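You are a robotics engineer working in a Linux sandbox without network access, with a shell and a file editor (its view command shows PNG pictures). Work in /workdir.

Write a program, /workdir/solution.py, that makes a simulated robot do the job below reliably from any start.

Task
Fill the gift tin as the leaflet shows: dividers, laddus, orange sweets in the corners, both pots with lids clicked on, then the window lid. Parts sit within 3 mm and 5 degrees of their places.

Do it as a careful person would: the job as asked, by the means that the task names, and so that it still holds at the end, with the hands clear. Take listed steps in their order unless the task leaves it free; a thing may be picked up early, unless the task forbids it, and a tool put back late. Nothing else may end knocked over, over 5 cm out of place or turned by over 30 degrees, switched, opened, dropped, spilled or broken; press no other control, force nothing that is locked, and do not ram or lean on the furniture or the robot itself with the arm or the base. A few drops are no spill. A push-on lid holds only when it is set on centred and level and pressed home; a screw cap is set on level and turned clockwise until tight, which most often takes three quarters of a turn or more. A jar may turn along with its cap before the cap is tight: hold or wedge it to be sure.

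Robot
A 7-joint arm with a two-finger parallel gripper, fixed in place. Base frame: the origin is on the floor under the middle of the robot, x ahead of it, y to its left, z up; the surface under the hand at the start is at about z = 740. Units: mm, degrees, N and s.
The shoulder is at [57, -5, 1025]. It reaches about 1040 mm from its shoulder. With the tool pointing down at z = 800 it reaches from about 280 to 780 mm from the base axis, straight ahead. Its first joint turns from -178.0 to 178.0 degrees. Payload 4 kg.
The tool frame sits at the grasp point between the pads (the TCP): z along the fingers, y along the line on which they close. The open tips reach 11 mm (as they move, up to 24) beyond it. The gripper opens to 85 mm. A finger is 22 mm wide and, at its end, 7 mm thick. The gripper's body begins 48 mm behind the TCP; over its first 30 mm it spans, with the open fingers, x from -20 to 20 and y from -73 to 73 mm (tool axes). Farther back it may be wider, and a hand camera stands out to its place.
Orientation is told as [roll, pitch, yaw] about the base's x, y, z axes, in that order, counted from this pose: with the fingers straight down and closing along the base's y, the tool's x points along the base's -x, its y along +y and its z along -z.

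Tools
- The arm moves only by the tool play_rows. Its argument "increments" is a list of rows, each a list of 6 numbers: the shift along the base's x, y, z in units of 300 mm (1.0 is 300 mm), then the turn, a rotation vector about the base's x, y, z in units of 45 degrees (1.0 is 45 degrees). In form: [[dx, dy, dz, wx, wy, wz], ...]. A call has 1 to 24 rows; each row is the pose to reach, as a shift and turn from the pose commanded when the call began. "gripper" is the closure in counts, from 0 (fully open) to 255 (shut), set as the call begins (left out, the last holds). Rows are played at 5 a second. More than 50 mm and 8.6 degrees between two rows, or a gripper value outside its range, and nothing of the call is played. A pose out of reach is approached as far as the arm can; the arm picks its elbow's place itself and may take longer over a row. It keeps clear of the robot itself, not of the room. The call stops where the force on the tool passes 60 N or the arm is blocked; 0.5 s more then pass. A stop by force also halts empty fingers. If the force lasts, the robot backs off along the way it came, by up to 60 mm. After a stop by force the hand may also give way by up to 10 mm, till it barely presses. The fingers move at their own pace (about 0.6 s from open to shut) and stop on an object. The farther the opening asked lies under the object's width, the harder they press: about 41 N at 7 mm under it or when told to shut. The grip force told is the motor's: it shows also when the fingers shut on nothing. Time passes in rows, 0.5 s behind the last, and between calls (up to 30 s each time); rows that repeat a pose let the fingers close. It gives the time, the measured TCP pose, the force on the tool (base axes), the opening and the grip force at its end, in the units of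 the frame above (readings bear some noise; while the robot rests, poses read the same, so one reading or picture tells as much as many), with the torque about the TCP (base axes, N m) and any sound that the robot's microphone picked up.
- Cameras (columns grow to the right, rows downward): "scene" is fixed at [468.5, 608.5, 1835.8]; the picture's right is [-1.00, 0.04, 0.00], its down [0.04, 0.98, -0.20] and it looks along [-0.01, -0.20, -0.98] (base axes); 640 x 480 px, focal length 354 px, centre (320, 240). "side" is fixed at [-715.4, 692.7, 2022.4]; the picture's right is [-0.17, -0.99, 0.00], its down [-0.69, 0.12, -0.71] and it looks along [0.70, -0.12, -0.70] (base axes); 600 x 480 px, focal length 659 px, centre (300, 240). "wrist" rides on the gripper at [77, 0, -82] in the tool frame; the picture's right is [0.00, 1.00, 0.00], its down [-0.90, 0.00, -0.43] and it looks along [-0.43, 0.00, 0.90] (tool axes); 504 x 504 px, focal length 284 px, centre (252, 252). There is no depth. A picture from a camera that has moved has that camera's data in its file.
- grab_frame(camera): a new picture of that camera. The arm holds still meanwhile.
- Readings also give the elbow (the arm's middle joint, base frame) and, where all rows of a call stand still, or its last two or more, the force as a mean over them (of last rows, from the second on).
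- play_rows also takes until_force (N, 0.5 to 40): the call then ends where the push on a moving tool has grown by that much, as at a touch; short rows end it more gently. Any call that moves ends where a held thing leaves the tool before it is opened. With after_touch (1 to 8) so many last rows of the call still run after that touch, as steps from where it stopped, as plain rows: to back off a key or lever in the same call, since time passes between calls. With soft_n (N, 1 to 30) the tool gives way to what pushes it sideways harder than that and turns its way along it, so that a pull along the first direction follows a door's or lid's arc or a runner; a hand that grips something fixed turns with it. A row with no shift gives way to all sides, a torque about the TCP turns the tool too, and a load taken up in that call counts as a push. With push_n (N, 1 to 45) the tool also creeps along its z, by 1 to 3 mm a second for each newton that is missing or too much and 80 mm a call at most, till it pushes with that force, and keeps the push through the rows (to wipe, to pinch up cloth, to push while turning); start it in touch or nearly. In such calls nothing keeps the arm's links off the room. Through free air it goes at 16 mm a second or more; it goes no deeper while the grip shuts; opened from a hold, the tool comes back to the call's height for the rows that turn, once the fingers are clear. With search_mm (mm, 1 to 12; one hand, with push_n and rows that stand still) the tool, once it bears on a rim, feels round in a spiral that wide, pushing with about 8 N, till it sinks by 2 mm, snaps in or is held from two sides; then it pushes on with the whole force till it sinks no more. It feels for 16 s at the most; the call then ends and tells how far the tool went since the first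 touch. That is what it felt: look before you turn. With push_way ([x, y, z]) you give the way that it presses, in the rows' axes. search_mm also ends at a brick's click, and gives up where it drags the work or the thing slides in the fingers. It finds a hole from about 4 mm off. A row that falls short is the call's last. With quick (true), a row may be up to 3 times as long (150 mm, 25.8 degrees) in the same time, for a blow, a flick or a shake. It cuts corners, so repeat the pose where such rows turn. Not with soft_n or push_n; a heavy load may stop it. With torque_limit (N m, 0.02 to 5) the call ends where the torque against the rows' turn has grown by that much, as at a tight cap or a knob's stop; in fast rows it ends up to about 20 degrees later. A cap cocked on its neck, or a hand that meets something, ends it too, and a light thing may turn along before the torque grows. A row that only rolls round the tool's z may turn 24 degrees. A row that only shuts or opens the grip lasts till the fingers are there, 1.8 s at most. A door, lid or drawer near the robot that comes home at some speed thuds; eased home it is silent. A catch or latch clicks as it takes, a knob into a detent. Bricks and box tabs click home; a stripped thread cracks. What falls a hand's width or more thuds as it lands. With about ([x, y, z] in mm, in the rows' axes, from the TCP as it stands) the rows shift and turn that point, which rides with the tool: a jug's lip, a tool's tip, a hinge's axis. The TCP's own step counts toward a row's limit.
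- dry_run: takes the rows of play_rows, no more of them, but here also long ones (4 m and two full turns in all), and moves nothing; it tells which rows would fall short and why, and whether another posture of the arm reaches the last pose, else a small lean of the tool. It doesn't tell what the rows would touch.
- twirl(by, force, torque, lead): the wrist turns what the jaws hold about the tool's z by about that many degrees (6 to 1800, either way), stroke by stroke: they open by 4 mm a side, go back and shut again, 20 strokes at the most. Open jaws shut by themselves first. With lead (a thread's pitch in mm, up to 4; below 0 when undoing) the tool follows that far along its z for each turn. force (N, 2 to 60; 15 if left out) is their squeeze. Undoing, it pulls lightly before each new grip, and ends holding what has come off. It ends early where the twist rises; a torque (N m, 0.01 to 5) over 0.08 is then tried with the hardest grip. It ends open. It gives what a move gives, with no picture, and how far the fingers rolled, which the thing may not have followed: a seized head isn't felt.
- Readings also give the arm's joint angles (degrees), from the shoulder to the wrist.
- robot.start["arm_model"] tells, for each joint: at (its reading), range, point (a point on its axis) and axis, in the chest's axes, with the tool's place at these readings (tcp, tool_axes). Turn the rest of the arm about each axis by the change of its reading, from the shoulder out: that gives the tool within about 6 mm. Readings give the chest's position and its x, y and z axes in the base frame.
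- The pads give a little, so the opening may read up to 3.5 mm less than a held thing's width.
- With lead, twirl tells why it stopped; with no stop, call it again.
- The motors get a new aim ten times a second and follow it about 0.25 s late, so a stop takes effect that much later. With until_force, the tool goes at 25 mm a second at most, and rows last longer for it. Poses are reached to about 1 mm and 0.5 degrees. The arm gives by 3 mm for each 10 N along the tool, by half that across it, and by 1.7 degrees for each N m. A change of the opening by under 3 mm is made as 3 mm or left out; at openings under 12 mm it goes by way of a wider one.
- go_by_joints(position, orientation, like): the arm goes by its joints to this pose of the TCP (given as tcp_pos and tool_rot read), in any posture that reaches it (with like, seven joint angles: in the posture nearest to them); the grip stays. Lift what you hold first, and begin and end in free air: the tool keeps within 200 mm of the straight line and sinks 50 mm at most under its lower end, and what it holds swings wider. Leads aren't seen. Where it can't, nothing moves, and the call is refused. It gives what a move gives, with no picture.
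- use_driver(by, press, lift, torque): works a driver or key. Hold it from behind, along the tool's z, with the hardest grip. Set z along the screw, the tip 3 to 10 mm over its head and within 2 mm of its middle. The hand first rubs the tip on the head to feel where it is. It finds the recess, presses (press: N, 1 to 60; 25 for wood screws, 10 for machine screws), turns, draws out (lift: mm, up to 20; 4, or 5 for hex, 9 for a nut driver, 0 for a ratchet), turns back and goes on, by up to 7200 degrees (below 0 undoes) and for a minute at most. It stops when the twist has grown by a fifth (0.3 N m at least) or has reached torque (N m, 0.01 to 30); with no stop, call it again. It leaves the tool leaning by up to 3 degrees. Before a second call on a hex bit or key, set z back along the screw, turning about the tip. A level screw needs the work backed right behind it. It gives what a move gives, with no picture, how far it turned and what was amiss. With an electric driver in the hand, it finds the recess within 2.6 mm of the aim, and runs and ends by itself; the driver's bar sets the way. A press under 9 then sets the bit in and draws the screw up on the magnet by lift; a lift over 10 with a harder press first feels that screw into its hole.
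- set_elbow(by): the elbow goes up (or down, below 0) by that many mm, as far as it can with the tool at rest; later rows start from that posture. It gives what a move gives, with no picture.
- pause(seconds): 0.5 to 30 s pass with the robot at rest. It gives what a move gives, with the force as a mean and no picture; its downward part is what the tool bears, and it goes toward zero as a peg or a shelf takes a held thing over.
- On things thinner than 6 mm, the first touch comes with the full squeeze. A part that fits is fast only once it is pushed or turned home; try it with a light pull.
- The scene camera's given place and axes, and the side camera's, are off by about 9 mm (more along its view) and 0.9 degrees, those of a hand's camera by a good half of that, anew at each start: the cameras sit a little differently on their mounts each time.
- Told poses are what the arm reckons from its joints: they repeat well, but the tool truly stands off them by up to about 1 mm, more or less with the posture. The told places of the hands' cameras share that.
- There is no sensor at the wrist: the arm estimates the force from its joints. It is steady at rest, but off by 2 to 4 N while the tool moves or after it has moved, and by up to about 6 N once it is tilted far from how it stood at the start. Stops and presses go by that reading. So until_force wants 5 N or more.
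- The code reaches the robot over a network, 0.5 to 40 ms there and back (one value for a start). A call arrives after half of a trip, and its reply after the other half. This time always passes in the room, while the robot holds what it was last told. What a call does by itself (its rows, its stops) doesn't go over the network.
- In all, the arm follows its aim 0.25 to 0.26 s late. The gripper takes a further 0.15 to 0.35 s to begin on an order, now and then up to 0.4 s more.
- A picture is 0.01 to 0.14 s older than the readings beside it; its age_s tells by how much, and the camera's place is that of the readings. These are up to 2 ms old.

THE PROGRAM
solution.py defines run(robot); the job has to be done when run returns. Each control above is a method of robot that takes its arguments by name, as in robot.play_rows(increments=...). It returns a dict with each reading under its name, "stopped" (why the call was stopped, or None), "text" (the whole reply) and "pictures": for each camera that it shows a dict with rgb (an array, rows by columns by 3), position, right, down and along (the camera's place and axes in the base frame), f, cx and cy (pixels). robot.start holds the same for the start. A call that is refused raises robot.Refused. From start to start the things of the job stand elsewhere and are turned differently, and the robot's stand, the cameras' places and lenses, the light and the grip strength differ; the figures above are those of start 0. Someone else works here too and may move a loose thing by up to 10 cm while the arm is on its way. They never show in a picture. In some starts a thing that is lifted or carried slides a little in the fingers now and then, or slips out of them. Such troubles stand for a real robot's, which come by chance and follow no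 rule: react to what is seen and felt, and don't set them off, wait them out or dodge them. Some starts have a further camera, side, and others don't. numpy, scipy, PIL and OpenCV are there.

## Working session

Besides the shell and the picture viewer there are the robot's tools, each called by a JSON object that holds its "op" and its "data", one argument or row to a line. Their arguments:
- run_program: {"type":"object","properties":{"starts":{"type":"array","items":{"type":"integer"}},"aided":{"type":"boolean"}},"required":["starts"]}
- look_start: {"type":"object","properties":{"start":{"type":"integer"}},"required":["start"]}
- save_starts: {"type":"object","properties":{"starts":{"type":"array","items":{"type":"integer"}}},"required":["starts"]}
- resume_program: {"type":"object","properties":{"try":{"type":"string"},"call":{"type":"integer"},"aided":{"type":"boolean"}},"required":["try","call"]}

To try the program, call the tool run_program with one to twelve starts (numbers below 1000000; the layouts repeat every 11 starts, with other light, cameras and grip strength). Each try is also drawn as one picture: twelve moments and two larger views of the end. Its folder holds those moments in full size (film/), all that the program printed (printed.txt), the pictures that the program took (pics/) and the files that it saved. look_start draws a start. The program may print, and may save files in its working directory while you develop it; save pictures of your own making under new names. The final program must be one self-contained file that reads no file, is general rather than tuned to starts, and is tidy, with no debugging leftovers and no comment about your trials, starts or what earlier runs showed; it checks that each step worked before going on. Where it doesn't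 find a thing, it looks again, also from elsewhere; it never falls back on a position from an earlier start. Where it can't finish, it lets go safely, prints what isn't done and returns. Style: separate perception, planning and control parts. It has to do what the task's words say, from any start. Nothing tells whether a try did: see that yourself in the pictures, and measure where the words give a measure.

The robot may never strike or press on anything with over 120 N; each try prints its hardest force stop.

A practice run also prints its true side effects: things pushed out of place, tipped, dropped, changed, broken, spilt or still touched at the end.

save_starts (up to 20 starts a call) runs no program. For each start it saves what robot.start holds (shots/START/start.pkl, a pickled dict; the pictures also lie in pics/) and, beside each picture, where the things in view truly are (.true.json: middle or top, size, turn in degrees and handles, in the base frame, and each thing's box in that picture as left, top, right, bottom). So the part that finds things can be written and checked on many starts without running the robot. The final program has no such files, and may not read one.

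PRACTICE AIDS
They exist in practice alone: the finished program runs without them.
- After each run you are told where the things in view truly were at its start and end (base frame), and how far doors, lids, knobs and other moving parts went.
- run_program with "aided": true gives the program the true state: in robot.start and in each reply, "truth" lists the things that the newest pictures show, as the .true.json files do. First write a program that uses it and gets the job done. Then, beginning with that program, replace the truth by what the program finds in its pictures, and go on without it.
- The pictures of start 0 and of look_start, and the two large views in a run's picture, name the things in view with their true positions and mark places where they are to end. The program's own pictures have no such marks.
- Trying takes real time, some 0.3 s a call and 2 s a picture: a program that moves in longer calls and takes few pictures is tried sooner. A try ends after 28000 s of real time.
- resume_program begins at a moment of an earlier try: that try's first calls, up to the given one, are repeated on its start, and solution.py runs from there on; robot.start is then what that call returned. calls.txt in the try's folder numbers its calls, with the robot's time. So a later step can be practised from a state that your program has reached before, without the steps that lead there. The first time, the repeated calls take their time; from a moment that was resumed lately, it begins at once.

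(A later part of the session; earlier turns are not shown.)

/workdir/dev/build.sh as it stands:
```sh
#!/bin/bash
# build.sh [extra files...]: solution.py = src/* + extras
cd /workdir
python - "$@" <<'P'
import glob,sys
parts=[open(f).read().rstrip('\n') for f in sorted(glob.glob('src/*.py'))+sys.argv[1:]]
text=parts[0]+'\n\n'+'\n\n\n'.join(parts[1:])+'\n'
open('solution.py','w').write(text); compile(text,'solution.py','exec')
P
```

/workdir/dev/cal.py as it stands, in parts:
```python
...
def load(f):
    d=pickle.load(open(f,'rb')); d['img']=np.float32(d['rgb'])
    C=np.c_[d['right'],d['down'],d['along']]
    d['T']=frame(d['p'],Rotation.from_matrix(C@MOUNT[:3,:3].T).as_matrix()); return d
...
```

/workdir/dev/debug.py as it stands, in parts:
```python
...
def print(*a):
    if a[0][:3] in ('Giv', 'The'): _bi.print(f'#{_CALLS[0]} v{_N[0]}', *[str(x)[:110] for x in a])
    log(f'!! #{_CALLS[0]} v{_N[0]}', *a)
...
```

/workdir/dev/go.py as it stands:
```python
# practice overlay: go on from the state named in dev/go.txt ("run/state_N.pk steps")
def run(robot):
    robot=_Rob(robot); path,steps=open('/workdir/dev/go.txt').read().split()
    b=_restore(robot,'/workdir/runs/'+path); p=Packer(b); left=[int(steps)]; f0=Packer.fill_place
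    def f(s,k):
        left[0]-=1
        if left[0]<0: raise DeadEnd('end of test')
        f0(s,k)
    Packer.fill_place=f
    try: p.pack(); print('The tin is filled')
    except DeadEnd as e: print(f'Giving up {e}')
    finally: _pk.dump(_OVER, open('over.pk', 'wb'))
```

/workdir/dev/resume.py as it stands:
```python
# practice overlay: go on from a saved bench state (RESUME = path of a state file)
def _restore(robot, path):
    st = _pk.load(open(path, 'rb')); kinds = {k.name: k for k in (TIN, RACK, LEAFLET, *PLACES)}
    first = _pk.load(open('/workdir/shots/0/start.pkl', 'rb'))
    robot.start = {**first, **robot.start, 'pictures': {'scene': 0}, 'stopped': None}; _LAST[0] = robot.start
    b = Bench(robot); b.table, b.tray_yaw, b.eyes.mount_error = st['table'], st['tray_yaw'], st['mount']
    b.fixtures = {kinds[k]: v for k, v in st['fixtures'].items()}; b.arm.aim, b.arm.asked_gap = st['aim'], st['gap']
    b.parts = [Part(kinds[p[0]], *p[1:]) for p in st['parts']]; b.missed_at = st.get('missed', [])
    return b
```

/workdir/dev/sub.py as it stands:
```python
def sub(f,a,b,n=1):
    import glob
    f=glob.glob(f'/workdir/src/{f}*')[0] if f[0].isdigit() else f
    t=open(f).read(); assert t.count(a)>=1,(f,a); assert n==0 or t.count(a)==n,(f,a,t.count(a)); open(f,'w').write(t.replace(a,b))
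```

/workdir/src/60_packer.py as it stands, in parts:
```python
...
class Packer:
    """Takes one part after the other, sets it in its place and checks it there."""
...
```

View /tmp/m1.png

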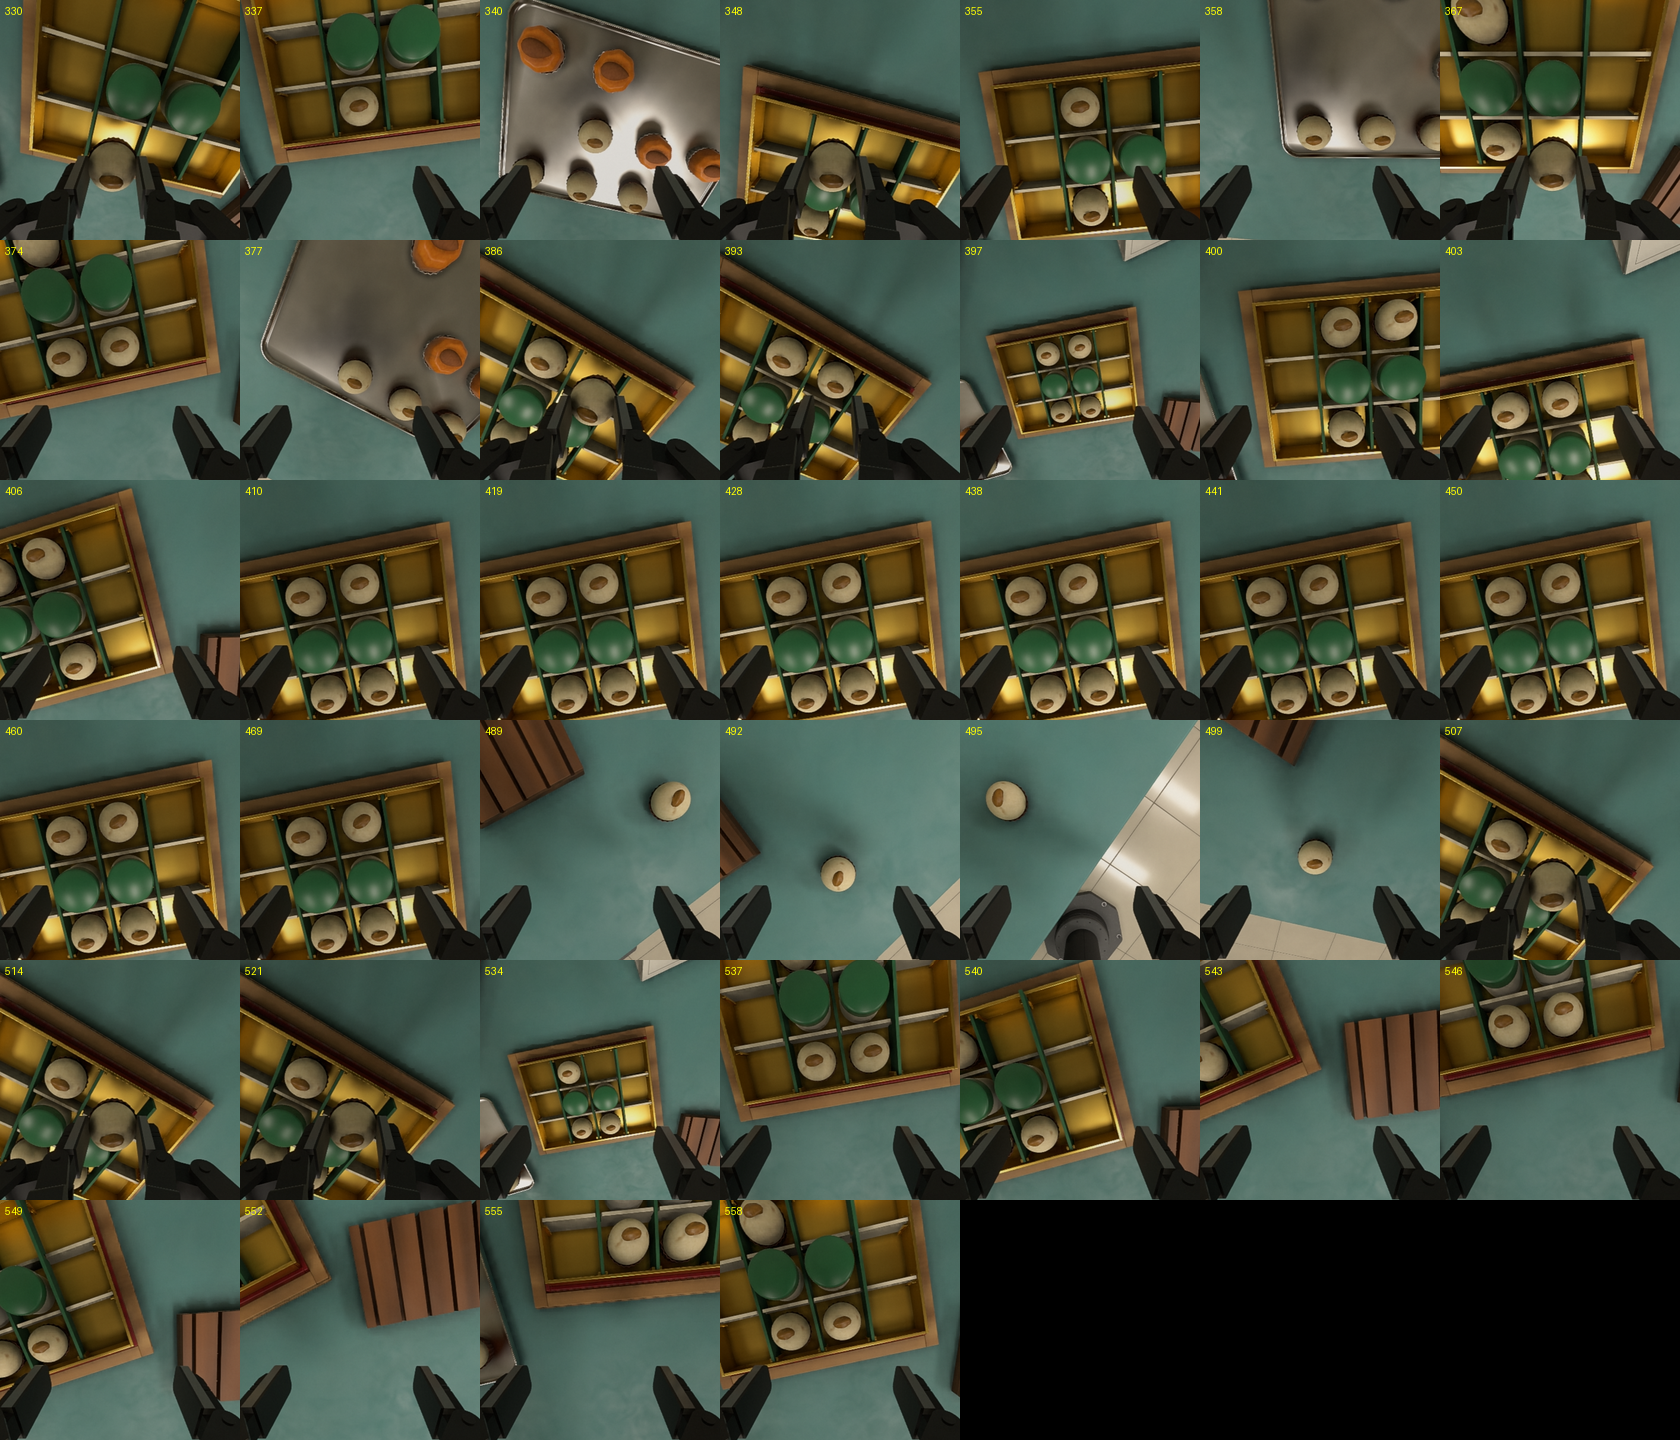

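```bash
cd /workdir; python - <<'E'
from PIL import Image, ImageDraw
P='runs/040_start8090/pics/%s_wrist.png'
L=[('410',(170,60,350,240)),('419',(170,60,350,240)),('428',(170,60,350,240)),('438',(170,60,350,240)),('469',(170,60,350,240)),('540',(50,30,330,310)),('1138',(60,30,440,410)),('1180',(60,30,440,410))]
W=400; m=Image.new('RGB',(W*4,W*2))
for i,(n,b) in enumerate(L):
    im=Image.open(P%n).convert('RGB').crop(b).resize((W,W),Image.LANCZOS); ImageDraw.Draw(im).text((5,5),n,fill='yellow'); m.paste(im,(i%4*W,i//4*W))
m.save('/tmp/m1.png')
E
dev/build.sh dev/debug.py
```

```text
(no output)
```

View /tmp/m1.png

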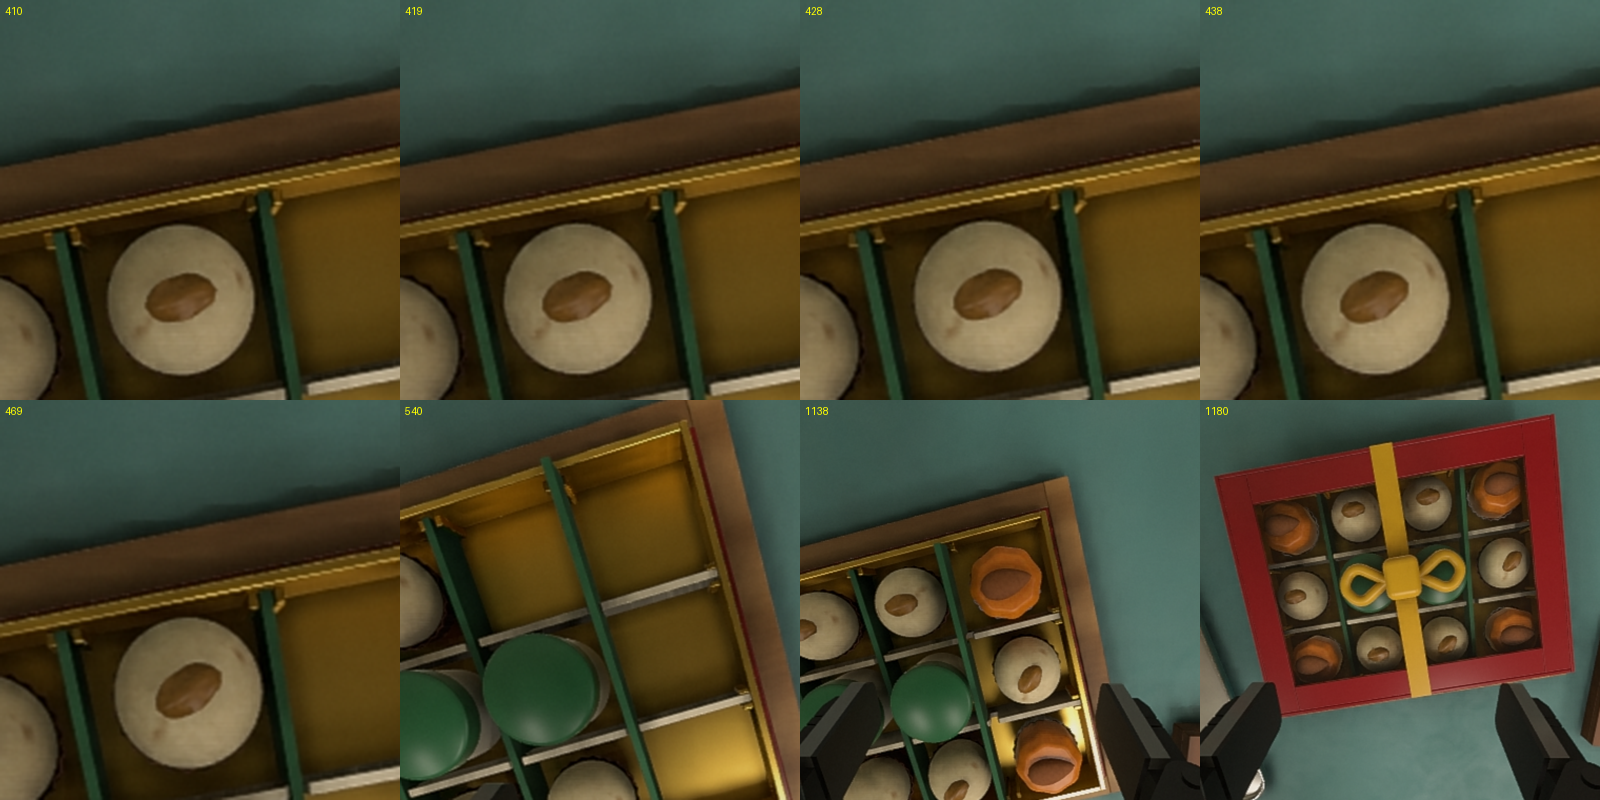

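{"op": "run_program", "data": {
  "starts": [8090],
  "aided": true
}}

```text
start 8090: the program ran to its end; ended at 870 s after 465 calls; force stops 0; side effects: none; picture: runs/041_start8090/film.png
truly, at the start (base frame, mm): long divider middle [621.0, 180.0, 762.0], turned 30.0 degrees; long divider middle [635.0, 156.0, 762.0], turned 30.0 degrees; short divider middle [648.0, 133.0, 762.0], turned 30.0 degrees; short divider middle [662.0, 109.0, 762.0], turned 30.0 degrees; short divider middle [675.0, 86.0, 762.0], turned 30.0 degrees; rava laddu middle [190.0, 540.0, 762.0], turned -37.0 degrees; rava laddu middle [244.0, 499.0, 762.0], turned -37.0 degrees; rava laddu middle [298.0, 459.0, 762.0], turned -37.0 degrees; rava laddu middle [351.0, 419.0, 762.0], turned -37.0 degrees; rava laddu middle [231.0, 594.0, 762.0], turned -37.0 degrees; rava laddu middle [285.0, 554.0, 762.0], turned -37.0 degrees; kesari sweet middle [338.0, 514.0, 762.0], turned -37.0 degrees; kesari sweet middle [392.0, 473.0, 762.0], turned -37.0 degrees; kesari sweet middle [272.0, 648.0, 762.0], turned -37.0 degrees; kesari sweet middle [326.0, 608.0, 762.0], turned -37.0 degrees; nut powder pot middle [379.0, 568.0, 760.0], turned -37.0 degrees
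truly, at the end (base frame, mm): long divider middle [609.0, 398.0, 760.0], turned 135.0 degrees; long divider middle [573.0, 361.0, 760.0], turned 135.0 degrees; short divider middle [627.0, 344.0, 760.0], turned 45.0 degrees; short divider middle [555.0, 416.0, 760.0], turned 45.0 degrees; short divider middle [591.0, 380.0, 760.0], turned 45.0 degrees; rava laddu middle [572.0, 325.0, 768.0], turned -45.0 degrees; rava laddu middle [644.0, 398.0, 768.0], turned -45.0 degrees; rava laddu middle [536.0, 433.0, 768.0], turned -44.0 degrees; rava laddu middle [644.0, 326.0, 768.0], turned -44.0 degrees; rava laddu middle [537.0, 362.0, 768.0], turned -45.0 degrees; rava laddu middle [609.0, 435.0, 768.0], turned -45.0 degrees; kesari sweet middle [610.0, 290.0, 768.0], turned -45.0 degrees; kesari sweet middle [680.0, 361.0, 768.0], turned -46.0 degrees; kesari sweet middle [500.0, 397.0, 768.0], turned -46.0 degrees; kesari sweet middle [573.0, 469.0, 768.0], turned -45.0 degrees; nut powder pot middle [574.0, 399.0, 766.0], turned -44.0 degrees
#464 v73 The tin is filled and closed.
```

```bash
cd /workdir; python - <<'E'
import glob,os
r='runs/040_start8090'
pics=sorted({(int(os.path.basename(f).split('_')[0]),os.path.basename(f)) for f in glob.glob(r+'/pics/*.png') if not os.path.basename(f).startswith('000')})
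grabs=[l.split()[0] for l in open(r+'/calls.txt') if 'grab_frame' in l]
print(len(pics),len(grabs))
print([(p[1][:-4],g) for p,g in zip(pics,grabs) if 370<p[0]<545 or p[0]>1125])
E
grep "=====" runs/041_start8090/log.txt | tr '\n' ' '; ls runs/041_start8090/state_* | sed 's/.*state_//' | sort -n | tr '\n' ' '; cat dev/debug.py | grep -n "state_" 
```

```text
206 206
[('374_wrist', '329'), ('377_wrist', '332'), ('386_wrist', '340'), ('393_wrist', '347'), ('397_wrist', '351'), ('400_wrist', '354'), ('403_wrist', '357'), ('406_wrist', '360'), ('410_wrist', '363'), ('419_wrist', '372'), ('428_wrist', '381'), ('438_wrist', '390'), ('441_wrist', '393'), ('450_wrist', '402'), ('460_wrist', '411'), ('469_wrist', '420'), ('471_scene', '422'), ('489_wrist', '440'), ('492_wrist', '443'), ('495_wrist', '446'), ('499_wrist', '449'), ('507_wrist', '457'), ('514_wrist', '464'), ('521_wrist', '471'), ('534_wrist', '483'), ('537_wrist', '486'), ('540_wrist', '489'), ('543_wrist', '492'), ('1127_wrist', '1064'), ('1135_wrist', '1072'), ('1138_wrist', '1075'), ('1146_wrist', '1083'), ('1149_wrist', '1086'), ('1161_wrist', '1097'), ('1177_wrist', '1113'), ('1180_wrist', '1116')]
===== long divider 0 t=66 ===== long divider 1 t=124 ===== short divider 0 t=184 ===== short divider 1 t=241 ===== short divider 2 t=295 ===== pot 0 t=348 ===== pot 1 t=375 ===== pot lid 0 t=404 ===== pot lid 1 t=446 ===== laddu 0 t=491 ===== laddu 1 t=521 ===== laddu 2 t=549 ===== laddu 3 t=580 ===== laddu 4 t=609 ===== laddu 5 t=638 ===== orange sweet 0 t=668 ===== orange sweet 1 t=699 ===== orange sweet 2 t=726 ===== orange sweet 3 t=769 ===== window lid 0 t=797 31.pk 56.pk 82.pk 108.pk 133.pk 158.pk 175.pk 192.pk 219.pk 249.pk 267.pk 284.pk 302.pk 320.pk 337.pk 354.pk 371.pk 388.pk 414.pk 431.pk 89:    _pk.dump(dict(parts=[(p.kind.name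, p.pose, p.place, p.clicked, p.tumbled, p.put_off) for p in b.parts], missed=b.missed_at, fixtures={k.name: v for k, v in b.fixtures.items()}, table=b.table, tray_yaw=b.tray_yaw, mount=b.eyes.mount_error, aim=b.arm.aim, gap=b.arm.asked_gap), open(f'state_{_CALLS[0]}.pk', 'wb'))
```

```bash
cd /workdir; python - <<'E'
exec(open('dev/sub.py').read())
sub('dev/resume.py',"b.arm.aim, b.arm.asked_gap = st['aim'], st['gap']","b.arm.aim, b.arm.asked_gap = b.arm.aim if st['aim'] is None else st['aim'], st['gap']")
import pickle
st=pickle.load(open('runs/041_start8090/state_320.pk','rb'))
gone=[p for p in st['parts'] if p[0]=='laddu' and p[2]==3][0]
st['parts']=[p for p in st['parts'] if p is not gone]; st['missed']=[gone[1]]; st['aim']=None; st['gap']=85.2
pickle.dump(st,open('runs/040_start8090/state_351.pk','wb'))
print([(p[0],p[2],p[1][:3,3].round()) for p in st['parts'] if p[0]=='laddu'])
E
echo "040_start8090/state_351.pk 3" > dev/go.txt; dev/build.sh dev/debug.py dev/resume.py dev/go.py
```

```text
[('laddu', 1, array([610., 435., 750.])), ('laddu', None, array([351., 420., 745.])), ('laddu', None, array([298., 461., 745.])), ('laddu', 0, array([538., 362., 750.])), ('laddu', 2, array([573., 326., 750.]))]
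```

{"op": "resume_program", "data": {
  "try": "040_start8090",
  "call": 351,
  "aided": true
}}

```text
start 8090: the program ran to its end; ended at 751 s after 65 calls; force stops 0; side effects: none; picture: runs/042_start8090/film.png
truly, at the start (base frame, mm): long divider middle [621.0, 180.0, 762.0], turned 30.0 degrees; long divider middle [635.0, 156.0, 762.0], turned 30.0 degrees; short divider middle [648.0, 133.0, 762.0], turned 30.0 degrees; short divider middle [662.0, 109.0, 762.0], turned 30.0 degrees; short divider middle [675.0, 86.0, 762.0], turned 30.0 degrees; rava laddu middle [190.0, 540.0, 762.0], turned -37.0 degrees; rava laddu middle [244.0, 499.0, 762.0], turned -37.0 degrees; rava laddu middle [298.0, 459.0, 762.0], turned -37.0 degrees; rava laddu middle [351.0, 419.0, 762.0], turned -37.0 degrees; rava laddu middle [231.0, 594.0, 762.0], turned -37.0 degrees; rava laddu middle [285.0, 554.0, 762.0], turned -37.0 degrees; kesari sweet middle [338.0, 514.0, 762.0], turned -37.0 degrees; kesari sweet middle [392.0, 473.0, 762.0], turned -37.0 degrees; kesari sweet middle [272.0, 648.0, 762.0], turned -37.0 degrees; kesari sweet middle [326.0, 608.0, 762.0], turned -37.0 degrees; nut powder pot middle [379.0, 568.0, 760.0], turned -37.0 degrees
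truly, at the end (base frame, mm): long divider middle [610.0, 397.0, 760.0], turned 135.0 degrees; long divider middle [574.0, 361.0, 760.0], turned 135.0 degrees; short divider middle [627.0, 343.0, 760.0], turned 45.0 degrees; short divider middle [555.0, 415.0, 760.0], turned 45.0 degrees; short divider middle [591.0, 379.0, 760.0], turned 45.0 degrees; rava laddu middle [573.0, 325.0, 768.0], turned -46.0 degrees; rava laddu middle [645.0, 398.0, 768.0], turned -36.0 degrees; rava laddu middle [537.0, 434.0, 768.0], turned -44.0 degrees; rava laddu middle [509.0, 398.0, 768.0], turned -100.0 degrees; rava laddu middle [537.0, 362.0, 768.0], turned -44.0 degrees; rava laddu middle [609.0, 433.0, 768.0], turned -45.0 degrees; kesari sweet middle [338.0, 514.0, 762.0], turned -37.0 degrees; kesari sweet middle [392.0, 473.0, 762.0], turned -37.0 degrees; kesari sweet middle [272.0, 648.0, 762.0], turned -37.0 degrees; kesari sweet middle [326.0, 608.0, 762.0], turned -37.0 degrees; nut powder pot middle [575.0, 397.0, 766.0], turned -45.0 degrees
#65 v12 Giving up end of test
```

```bash
cd /workdir; grep -v "^   \.fit\|picture\|   fit " runs/042_start8090/log.txt | cut -c1-175 | grep -v "gap 8[45]\.[0-9]/85" | head -90
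```

```text
===== laddu 3 t=650
  search laddu [646 398 750]
  examine laddu v2 [648.4 399.0 769.1] tilt 0 x 143 up 0 tumbled False TRUTH rava laddu [648.0, 398.0, 768.0] d[-0.4 -1.0 -1.1] yaw -42.0 tilt 0
   TRUTH placed rava laddu [648.0, 398.0, 768.0] d[2.0 0.4 -1.1] yaw -42.0 tilt 0
  sits False laddu 3 [2.6 1.5 0.0 0.0 0.0 0.0]
  centre laddu
   #16 n=9 z=843.8 e[0.4 0.1 -0.4 0.0 0.0 0.0] F[0 -1 -2] gap 46.0/46 g0 q[32 65 2 35 -7 77 60] 
   #17 n=15 until=7 z=799.7 e[0.2 0.3 0.5 0.0 0.0 -0.1] F[2 -1 0] gap 46.0/46 g0 q[32 67 2 39 -7 72 60] 
   #18 n=3 z=802.5 e[1.0 0.5 3.1 0.1 -0.2 -0.1] F[1 -2 2] gap 29.2/28 g2 q[32 66 2 39 -7 72 60] 
   #19 n=3 z=799.4 e[0.0 0.1 -3.1 0.1 -0.1 -0.1] F[2 0 0] gap 40.8/41 g0 q[32 67 2 39 -7 71 60] 
   #20 n=3 z=831.4 e[-0.1 -0.2 0.6 0.0 -0.1 -0.1] F[1 -1 -2] gap 40.8/41 g0 q[32 65 2 37 -7 75 60] 
   TRUTH placed rava laddu [646.0, 399.0, 768.0] d[0.1 1.5 -1.1] yaw -38.0 tilt 0
  sits False laddu 3 [0.9 2.2 0.0 0.0 0.0 0.0]
  centre laddu
   #24 n=6 z=840.8 e[-0.7 0.2 -1.1 -0.1 0.1 0.2] F[0 -2 -2] gap 44.8/45 g0 q[44 64 27 41 -22 74 -27] 
   #25 n=15 until=7 z=795.3 e[-0.4 0.6 -1.6 0.0 0.0 0.3] F[1 -2 0] gap 44.8/45 g0 q[44 66 26 44 -22 69 -26] 
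   #26 n=3 z=798.3 e[0.5 0.4 3.0 0.1 -0.2 0.0] F[1 0 2] gap 34.4/28 g22 q[44 66 26 44 -22 68 -26] 
   #27 n=3 z=796.4 e[0.5 -0.5 -1.9 0.1 -0.1 -0.1] F[0 -1 -1] gap 41.2/41 g0 q[44 66 27 44 -23 68 -26] 
   #28 n=3 z=830.8 e[-0.4 -0.3 0.0 0.0 -0.2 0.0] F[1 -1 0] gap 41.2/41 g0 q[44 64 27 42 -22 72 -26] 
   TRUTH placed rava laddu [647.0, 397.0, 768.0] d[0.9 -0.3 -1.1] yaw -36.0 tilt 0
  sits False laddu 3 [2.5 0.0 0.0 0.0 0.0 0.0]
  centre laddu
   #32 n=7 z=839.5 e[0.0 -0.4 -0.6 -0.3 0.1 -0.2] F[1 -1 -2] gap 45.2/45 g0 q[34 63 7 39 -10 74 46] 
   #33 n=15 until=7 z=794.8 e[0.1 -0.1 -0.3 -0.3 0.1 0.2] F[1 -1 0] gap 45.2/45 g0 q[34 66 6 42 -10 69 46] 
   #34 n=3 z=794.8 e[0.0 -0.1 -0.2 -0.2 0.1 0.1] F[1 -1 0] gap 35.2/28 g29 q[34 66 6 42 -10 69 46] 
   #35 n=3 z=794.8 e[0.0 0.0 -0.1 -0.1 0.0 0.1] F[2 -2 0] gap 40.8/41 g0 q[34 66 6 42 -10 69 46] 
   #36 n=3 z=830.7 e[-0.3 0.2 0.0 -0.1 0.0 0.1] F[1 -1 -1] gap 40.8/41 g0 q[34 64 6 39 -10 73 46] 
   TRUTH placed rava laddu [645.0, 398.0, 768.0] d[-0.9 0.6 -1.1] yaw -36.0 tilt 0
  sits True laddu 3 [0.1 0.7 0.0 0.0 0.0 0.0]
===== laddu 4 t=704
  take laddu cost 5.0 at [298.1 460.1 763.5] tilt 0 lean -0 roll -0 twist 50 rise 0.0 gap 52 spin 0 stretch 523 in hand [0.0 0.0 23.1]
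   #43 n=1 z=831.3 e[0.2 0.2 -0.4 -0.1 -0.2 0.0] F[2 -2 0] gap 52.0/52 g0 q[61 41 -2 88 2 50 49] 
   #44 n=15 until=7 z=786.6 e[0.0 0.2 -0.1 0.1 0.4 0.0] F[0 0 -1] gap 52.0/52 g0 q[61 45 -3 90 2 44 49] 
   #45 n=3 z=786.5 e[0.1 0.2 -0.1 0.0 0.2 0.0] F[0 0 0] gap 36.4/28 g36 q[61 45 -3 90 2 44 49] 
   #46 n=5 z=847.9 e[-0.5 -0.5 0.4 0.0 0.2 0.0] F[1 -1 0] gap 36.4/28 g36 q[61 40 -2 88 1 53 50] 
   #47 n=18 z=832.5 e[-0.3 0.2 -0.6 0.1 -0.2 0.0] F[2 0 0] gap 36.4/28 g36 q[42 57 -1 54 1 69 62] 
   TRUTH held rava laddu [537.0, 433.0, 809.0] d[-0.7 -0.7 -1.1] yaw -45.0 tilt 0
   #50 n=1 z=830.8 e[0.6 0.0 -0.3 0.1 -0.2 0.1] F[1 -2 -1] gap 36.4/28 g36 q[42 57 -1 54 1 69 62] 
   #51 n=14 until=6 z=795.6 e[0.7 0.3 -0.7 0.1 -0.2 -0.4] F[1 -1 0] gap 36.4/28 g36 q[42 59 0 56 0 65 62] 
  lower True [0.7 0.3 3.5 0.1 -0.2 -0.4]
   #52 n=3 z=796.8 e[0.2 -0.1 0.7 0.0 -0.1 -0.3] F[1 0 1] gap 40.8/41 g0 q[42 59 0 56 0 65 62] 
   #53 n=3 z=830.5 e[-0.3 0.4 0.7 0.0 -0.1 -0.2] F[1 -1 -2] gap 41.2/41 g0 q[42 57 0 54 0 69 62] 
   TRUTH placed rava laddu [537.0, 434.0, 768.0] d[-0.6 -0.2 -1.1] yaw -44.0 tilt 0
  sits True laddu 4 [0.2 0.4 0.0 0.0 0.0 0.0]
===== laddu 5 t=734
  take laddu cost 4.8 at [351.9 419.8 763.5] tilt 0 lean -0 roll 0 twist 58 rise 0.0 gap 52 spin 0 stretch 516 in hand [0.0 0.0 23.1]
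   #60 n=1 z=831.6 e[-0.3 -0.1 -0.1 -0.1 0.1 0.1] F[1 0 0] gap 52.4/52 g0 q[53 41 -4 90 3 50 56] 
   #61 n=15 until=7 z=786.4 e[-0.2 0.3 -0.3 -0.2 0.1 0.1] F[2 0 -1] gap 52.4/52 g0 q[53 45 -4 92 4 44 55] 
   #62 n=3 z=787.1 e[0.1 -0.2 0.5 -0.1 0.1 0.1] F[0 -1 -1] gap 36.4/28 g37 q[53 45 -4 92 4 44 55] 
   #63 n=5 z=848.6 e[-0.1 0.2 0.5 -0.1 0.1 0.1] F[1 0 -1] gap 36.4/28 g36 q[52 39 -5 89 4 52 55] 
   #64 n=22 z=848.4 e[-124.7 62.5 14.7 0.2 0.1 3.5] F[2 -2 -2] gap 28.4/28 g0 q[38 50 -3 66 3 64 67] stopped in row 11: the held thing left the tool
!! #64 v12 Laddu: stopped in row 11: the held thing left the tool; the commanded pose is now the measured one.
  forget laddu [520.9 388.5 740.5]
   #65 n=3 z=848.3 e[0.2 -0.3 -0.1 0.0 0.0 0.0] F[2 -2 -1] gap 41.2/41 g0 q[38 50 -3 66 3 64 67] 
!! #65 v12 Giving up end of test
```

```bash
cd /workdir; python - <<'E'
exec(open('dev/sub.py').read())
sub('dev/go.py',"path,steps=open('/workdir/dev/go.txt').read().split()","path,steps,*sb=open('/workdir/dev/go.txt').read().split()")
sub('dev/go.py',"p=Packer(b);","p=Packer(b); p.setbacks=int(sb[0]) if sb else 0;")
E
echo "040_start8090/state_351.pk 1 3" > dev/go.txt; dev/build.sh dev/debug.py dev/resume.py dev/go.py; sed -n '420,440p' runs/040_start8090/calls.txt | tr '\n' ';'
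```

```text
420 749.4 s grab_frame;421 758.9 s play_rows;422 758.9 s grab_frame;423 763.3 s play_rows;424 767.7 s play_rows;425 769.5 s play_rows;426 771.4 s play_rows;427 772.9 s play_rows;428 773.6 s play_rows;429 775.2 s play_rows;430 776.8 s play_rows;431 782.1 s play_rows;432 783.9 s play_rows;433 786.8 s play_rows;434 787.5 s play_rows;435 789.4 s play_rows;436 790.8 s play_rows;437 791.5 s play_rows;438 792.7 s play_rows;439 793.8 s pause;440 793.8 s grab_frame;
```

{"op": "resume_program", "data": {
  "try": "040_start8090",
  "call": 420,
  "aided": true
}}

```text
start 8090: the program ran to its end; ended at 808 s after 37 calls; force stops 0; side effects: none; picture: runs/043_start8090/film.png
truly, at the start (base frame, mm): long divider middle [621.0, 180.0, 762.0], turned 30.0 degrees; long divider middle [635.0, 156.0, 762.0], turned 30.0 degrees; short divider middle [648.0, 133.0, 762.0], turned 30.0 degrees; short divider middle [662.0, 109.0, 762.0], turned 30.0 degrees; short divider middle [675.0, 86.0, 762.0], turned 30.0 degrees; rava laddu middle [190.0, 540.0, 762.0], turned -37.0 degrees; rava laddu middle [244.0, 499.0, 762.0], turned -37.0 degrees; rava laddu middle [298.0, 459.0, 762.0], turned -37.0 degrees; rava laddu middle [351.0, 419.0, 762.0], turned -37.0 degrees; rava laddu middle [231.0, 594.0, 762.0], turned -37.0 degrees; rava laddu middle [285.0, 554.0, 762.0], turned -37.0 degrees; kesari sweet middle [338.0, 514.0, 762.0], turned -37.0 degrees; kesari sweet middle [392.0, 473.0, 762.0], turned -37.0 degrees; kesari sweet middle [272.0, 648.0, 762.0], turned -37.0 degrees; kesari sweet middle [326.0, 608.0, 762.0], turned -37.0 degrees; nut powder pot middle [379.0, 568.0, 760.0], turned -37.0 degrees
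truly, at the end (base frame, mm): long divider middle [609.0, 397.0, 760.0], turned 135.0 degrees; long divider middle [573.0, 361.0, 760.0], turned 135.0 degrees; short divider middle [627.0, 343.0, 760.0], turned 45.0 degrees; short divider middle [555.0, 415.0, 760.0], turned 45.0 degrees; short divider middle [591.0, 379.0, 760.0], turned 45.0 degrees; rava laddu middle [573.0, 325.0, 768.0], turned -46.0 degrees; rava laddu middle [700.0, -44.0, 759.0], turned -20.0 degrees; rava laddu middle [298.0, 459.0, 762.0], turned -37.0 degrees; rava laddu middle [351.0, 419.0, 762.0], turned -37.0 degrees; rava laddu middle [537.0, 362.0, 768.0], turned -44.0 degrees; rava laddu middle [609.0, 433.0, 768.0], turned -45.0 degrees; kesari sweet middle [338.0, 514.0, 762.0], turned -37.0 degrees; kesari sweet middle [392.0, 473.0, 762.0], turned -37.0 degrees; kesari sweet middle [272.0, 648.0, 762.0], turned -37.0 degrees; kesari sweet middle [326.0, 608.0, 762.0], turned -37.0 degrees; nut powder pot middle [575.0, 397.0, 766.0], turned -45.0 degrees
#37 v8 Giving up end of test
```

```bash
cd /workdir; grep -v "^   \.fit\|picture\|   fit " runs/043_start8090/log.txt | cut -c1-175 | grep -v "gap 8[45]\.[0-9]/85" | head -40
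```

```text
===== laddu 3 t=749
  search laddu [646 398 750]
  examine laddu v2 [650.5 398.6 769.1] tilt 0 x 143 up 0 tumbled False TRUTH rava laddu [649.0, 398.0, 768.0] d[-1.5 -0.6 -1.1] yaw -26.0 tilt 0
  rescue laddu 0
   #15 n=15 z=840.9 e[0.9 0.5 -0.4 -0.3 -0.2 -0.1] F[2 -2 -1] gap 52.4/52 g0 q[52 54 22 68 -3 42 -39] 
   #16 n=15 until=7 z=796.5 e[-0.2 0.2 0.2 -0.1 -0.1 0.0] F[0 -2 0] gap 52.4/52 g0 q[51 57 22 70 -3 37 -40] 
   #17 n=3 z=799.7 e[0.8 0.3 3.3 -0.1 -0.1 0.0] F[1 -2 2] gap 32.4/28 g14 q[51 57 22 69 -3 37 -40] 
   #18 n=3 z=796.7 e[-0.3 0.5 -3.0 0.0 0.0 0.0] F[0 -1 -1] gap 40.4/40 g0 q[51 57 22 70 -3 37 -40] 
  take laddu cost 35.7 at [650.5 398.6 769.1] tilt 0 lean 24 roll -0 twist -34 rise 8.5 gap 40 spin 0.0 stretch 607 in hand [0.0 -1.5 17.6]
   #19 n=4 until=7 z=791.0 e[-0.3 0.2 5.8 0.3 -0.3 -0.1] F[1 -2 2] gap 40.4/40 g0 q[51 57 21 70 -4 35 -40] stopped in row 4: touch
   #20 n=1 z=791.3 e[-0.1 -0.3 -0.7 0.0 0.0 0.1] F[2 -2 1] gap 40.0/40 g0 q[51 57 21 70 -4 36 -40] 
   #21 n=3 z=791.8 e[-0.3 0.2 0.0 0.0 0.0 0.1] F[1 -2 3] gap 35.6/28 g29 q[51 57 22 70 -4 36 -40] 
  set_down [698.5 -44.8 740.5] tilt 0 lean 24 twist 0
   #22 n=5 z=847.6 e[-0.1 0.2 0.4 0.1 -0.1 0.1] F[1 -2 -1] gap 34.8/28 g22 q[51 53 22 69 -3 42 -39] 
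   #23 n=24 z=846.8 e[-0.1 0.4 -0.4 -0.2 0.0 0.4] F[0 -2 0] gap 34.8/28 g22 q[1 41 4 91 -4 23 1] 
   #24 n=6 z=805.9 e[-0.1 -0.4 -1.3 -0.3 0.0 0.1] F[2 0 1] gap 34.8/28 g22 q[-3 45 2 94 -4 17 4] 
   #25 n=14 until=6 z=782.9 e[0.9 -0.4 8.7 -0.3 -0.1 0.1] F[0 -2 1] gap 34.8/28 g22 q[-4 47 1 94 -4 14 4] stopped in row 14: touch
   #26 n=1 z=782.9 e[-0.5 0.0 -0.5 0.0 0.1 0.0] F[0 -2 0] gap 34.8/28 g22 q[-4 47 1 94 -4 14 4] 
   #27 n=3 z=782.9 e[-0.4 0.0 -0.4 0.0 0.1 0.0] F[0 -2 0] gap 51.6/52 g0 q[-4 47 1 94 -4 14 4] 
   #28 n=4 z=832.3 e[-0.3 0.1 0.2 0.0 0.0 0.0] F[1 -2 -1] gap 51.6/52 g0 q[-3 42 2 93 -4 21 4] 
  examine laddu v6 [701.2 -44.5 759.5] tilt 0 x 131 up 0 tumbled False TRUTH rava laddu [700.0, -44.0, 759.0] d[-1.2 0.5 -0.5] yaw -20.0 tilt 0
!! #37 v8 Giving up end of test
```

```bash
cd /workdir; cat > /tmp/probe.py <<'E'
def run(robot):
    s=robot.start; print({k:s[k] for k in ('tcp_pos','tool_rot','finger_gap','gripper_force','contact_force')})
    for i in range(5):
        r=robot.grab_frame(camera='wrist')
        print([(t['name'][:5],t.get('middle')) for t in r['truth'] if t['name'] in('short divider','rava laddu') and t['middle'][0]>615], r['finger_gap'], r['tcp_pos'])
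        robot.play_rows(increments=[[0,0,6/300,0,0,0]]*2)
E
cp /tmp/probe.py solution.py
```

```text
(no output)
```

{"op": "resume_program", "data": {
  "try": "040_start8090",
  "call": 429,
  "aided": true
}}

```text
start 8090: the program crashed; ended at 775 s after 1 calls; force stops 0; side effects: laddu is still touched; picture: runs/044_start8090/film.png
truly, at the start (base frame, mm): long divider middle [621.0, 180.0, 762.0], turned 30.0 degrees; long divider middle [635.0, 156.0, 762.0], turned 30.0 degrees; short divider middle [648.0, 133.0, 762.0], turned 30.0 degrees; short divider middle [662.0, 109.0, 762.0], turned 30.0 degrees; short divider middle [675.0, 86.0, 762.0], turned 30.0 degrees; rava laddu middle [190.0, 540.0, 762.0], turned -37.0 degrees; rava laddu middle [244.0, 499.0, 762.0], turned -37.0 degrees; rava laddu middle [298.0, 459.0, 762.0], turned -37.0 degrees; rava laddu middle [351.0, 419.0, 762.0], turned -37.0 degrees; rava laddu middle [231.0, 594.0, 762.0], turned -37.0 degrees; rava laddu middle [285.0, 554.0, 762.0], turned -37.0 degrees; kesari sweet middle [338.0, 514.0, 762.0], turned -37.0 degrees; kesari sweet middle [392.0, 473.0, 762.0], turned -37.0 degrees; kesari sweet middle [272.0, 648.0, 762.0], turned -37.0 degrees; kesari sweet middle [326.0, 608.0, 762.0], turned -37.0 degrees; nut powder pot middle [379.0, 568.0, 760.0], turned -37.0 degrees
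truly, at the end (base frame, mm): long divider middle [610.0, 396.0, 760.0], turned 135.0 degrees; long divider middle [573.0, 360.0, 760.0], turned 135.0 degrees; short divider middle [628.0, 341.0, 760.0], turned 45.0 degrees; short divider middle [555.0, 414.0, 760.0], turned 45.0 degrees; short divider middle [591.0, 378.0, 760.0], turned 45.0 degrees; rava laddu middle [573.0, 324.0, 768.0], turned -46.0 degrees; rava laddu middle [652.0, 394.0, 769.0], turned -20.0 degrees; rava laddu middle [298.0, 459.0, 762.0], turned -37.0 degrees; rava laddu middle [351.0, 419.0, 762.0], turned -37.0 degrees; rava laddu middle [537.0, 361.0, 768.0], turned -44.0 degrees; rava laddu middle [609.0, 432.0, 768.0], turned -45.0 degrees; kesari sweet middle [338.0, 514.0, 762.0], turned -37.0 degrees; kesari sweet middle [392.0, 473.0, 762.0], turned -37.0 degrees; kesari sweet middle [272.0, 648.0, 762.0], turned -37.0 degrees; kesari sweet middle [326.0, 608.0, 762.0], turned -37.0 degrees; nut powder pot middle [575.0, 396.0, 766.0], turned -45.0 degrees
{'tcp_pos': [646.9, 393.3, 793.6], 'tool_rot': [-0.1, 12.0, -169.8], 'finger_gap': 36.0, 'gripper_force': 28.8, 'contact_force': [0.3, 0.7, -1.5]}
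Traceback (most recent call last):
  File "solution.py", line 5, in run
    print([(t['name'][:5],t.get('middle')) for t in r['truth'] if t['name'] in('short divider','rava laddu') and t['middle'][0]>615], r['finger_gap'], r['tcp_pos'])
                                                                                                                 ~^^^^^^^^^^
KeyError: 'middle'
```

```bash
cd /workdir; dev/build.sh; python - <<'E'
from PIL import Image
import glob
fs=sorted(glob.glob('runs/044_start8090/pics/*_wrist.png'))[-5:]
m=Image.new('RGB',(1500,500))
for i,f in enumerate(fs[::2]): m.paste(Image.open(f).convert('RGB').crop((142,220,362,440)).resize((500,500),Image.LANCZOS),(i*500,0))
m.save('/tmp/m1.png')
E
```

```text
(no output)
```

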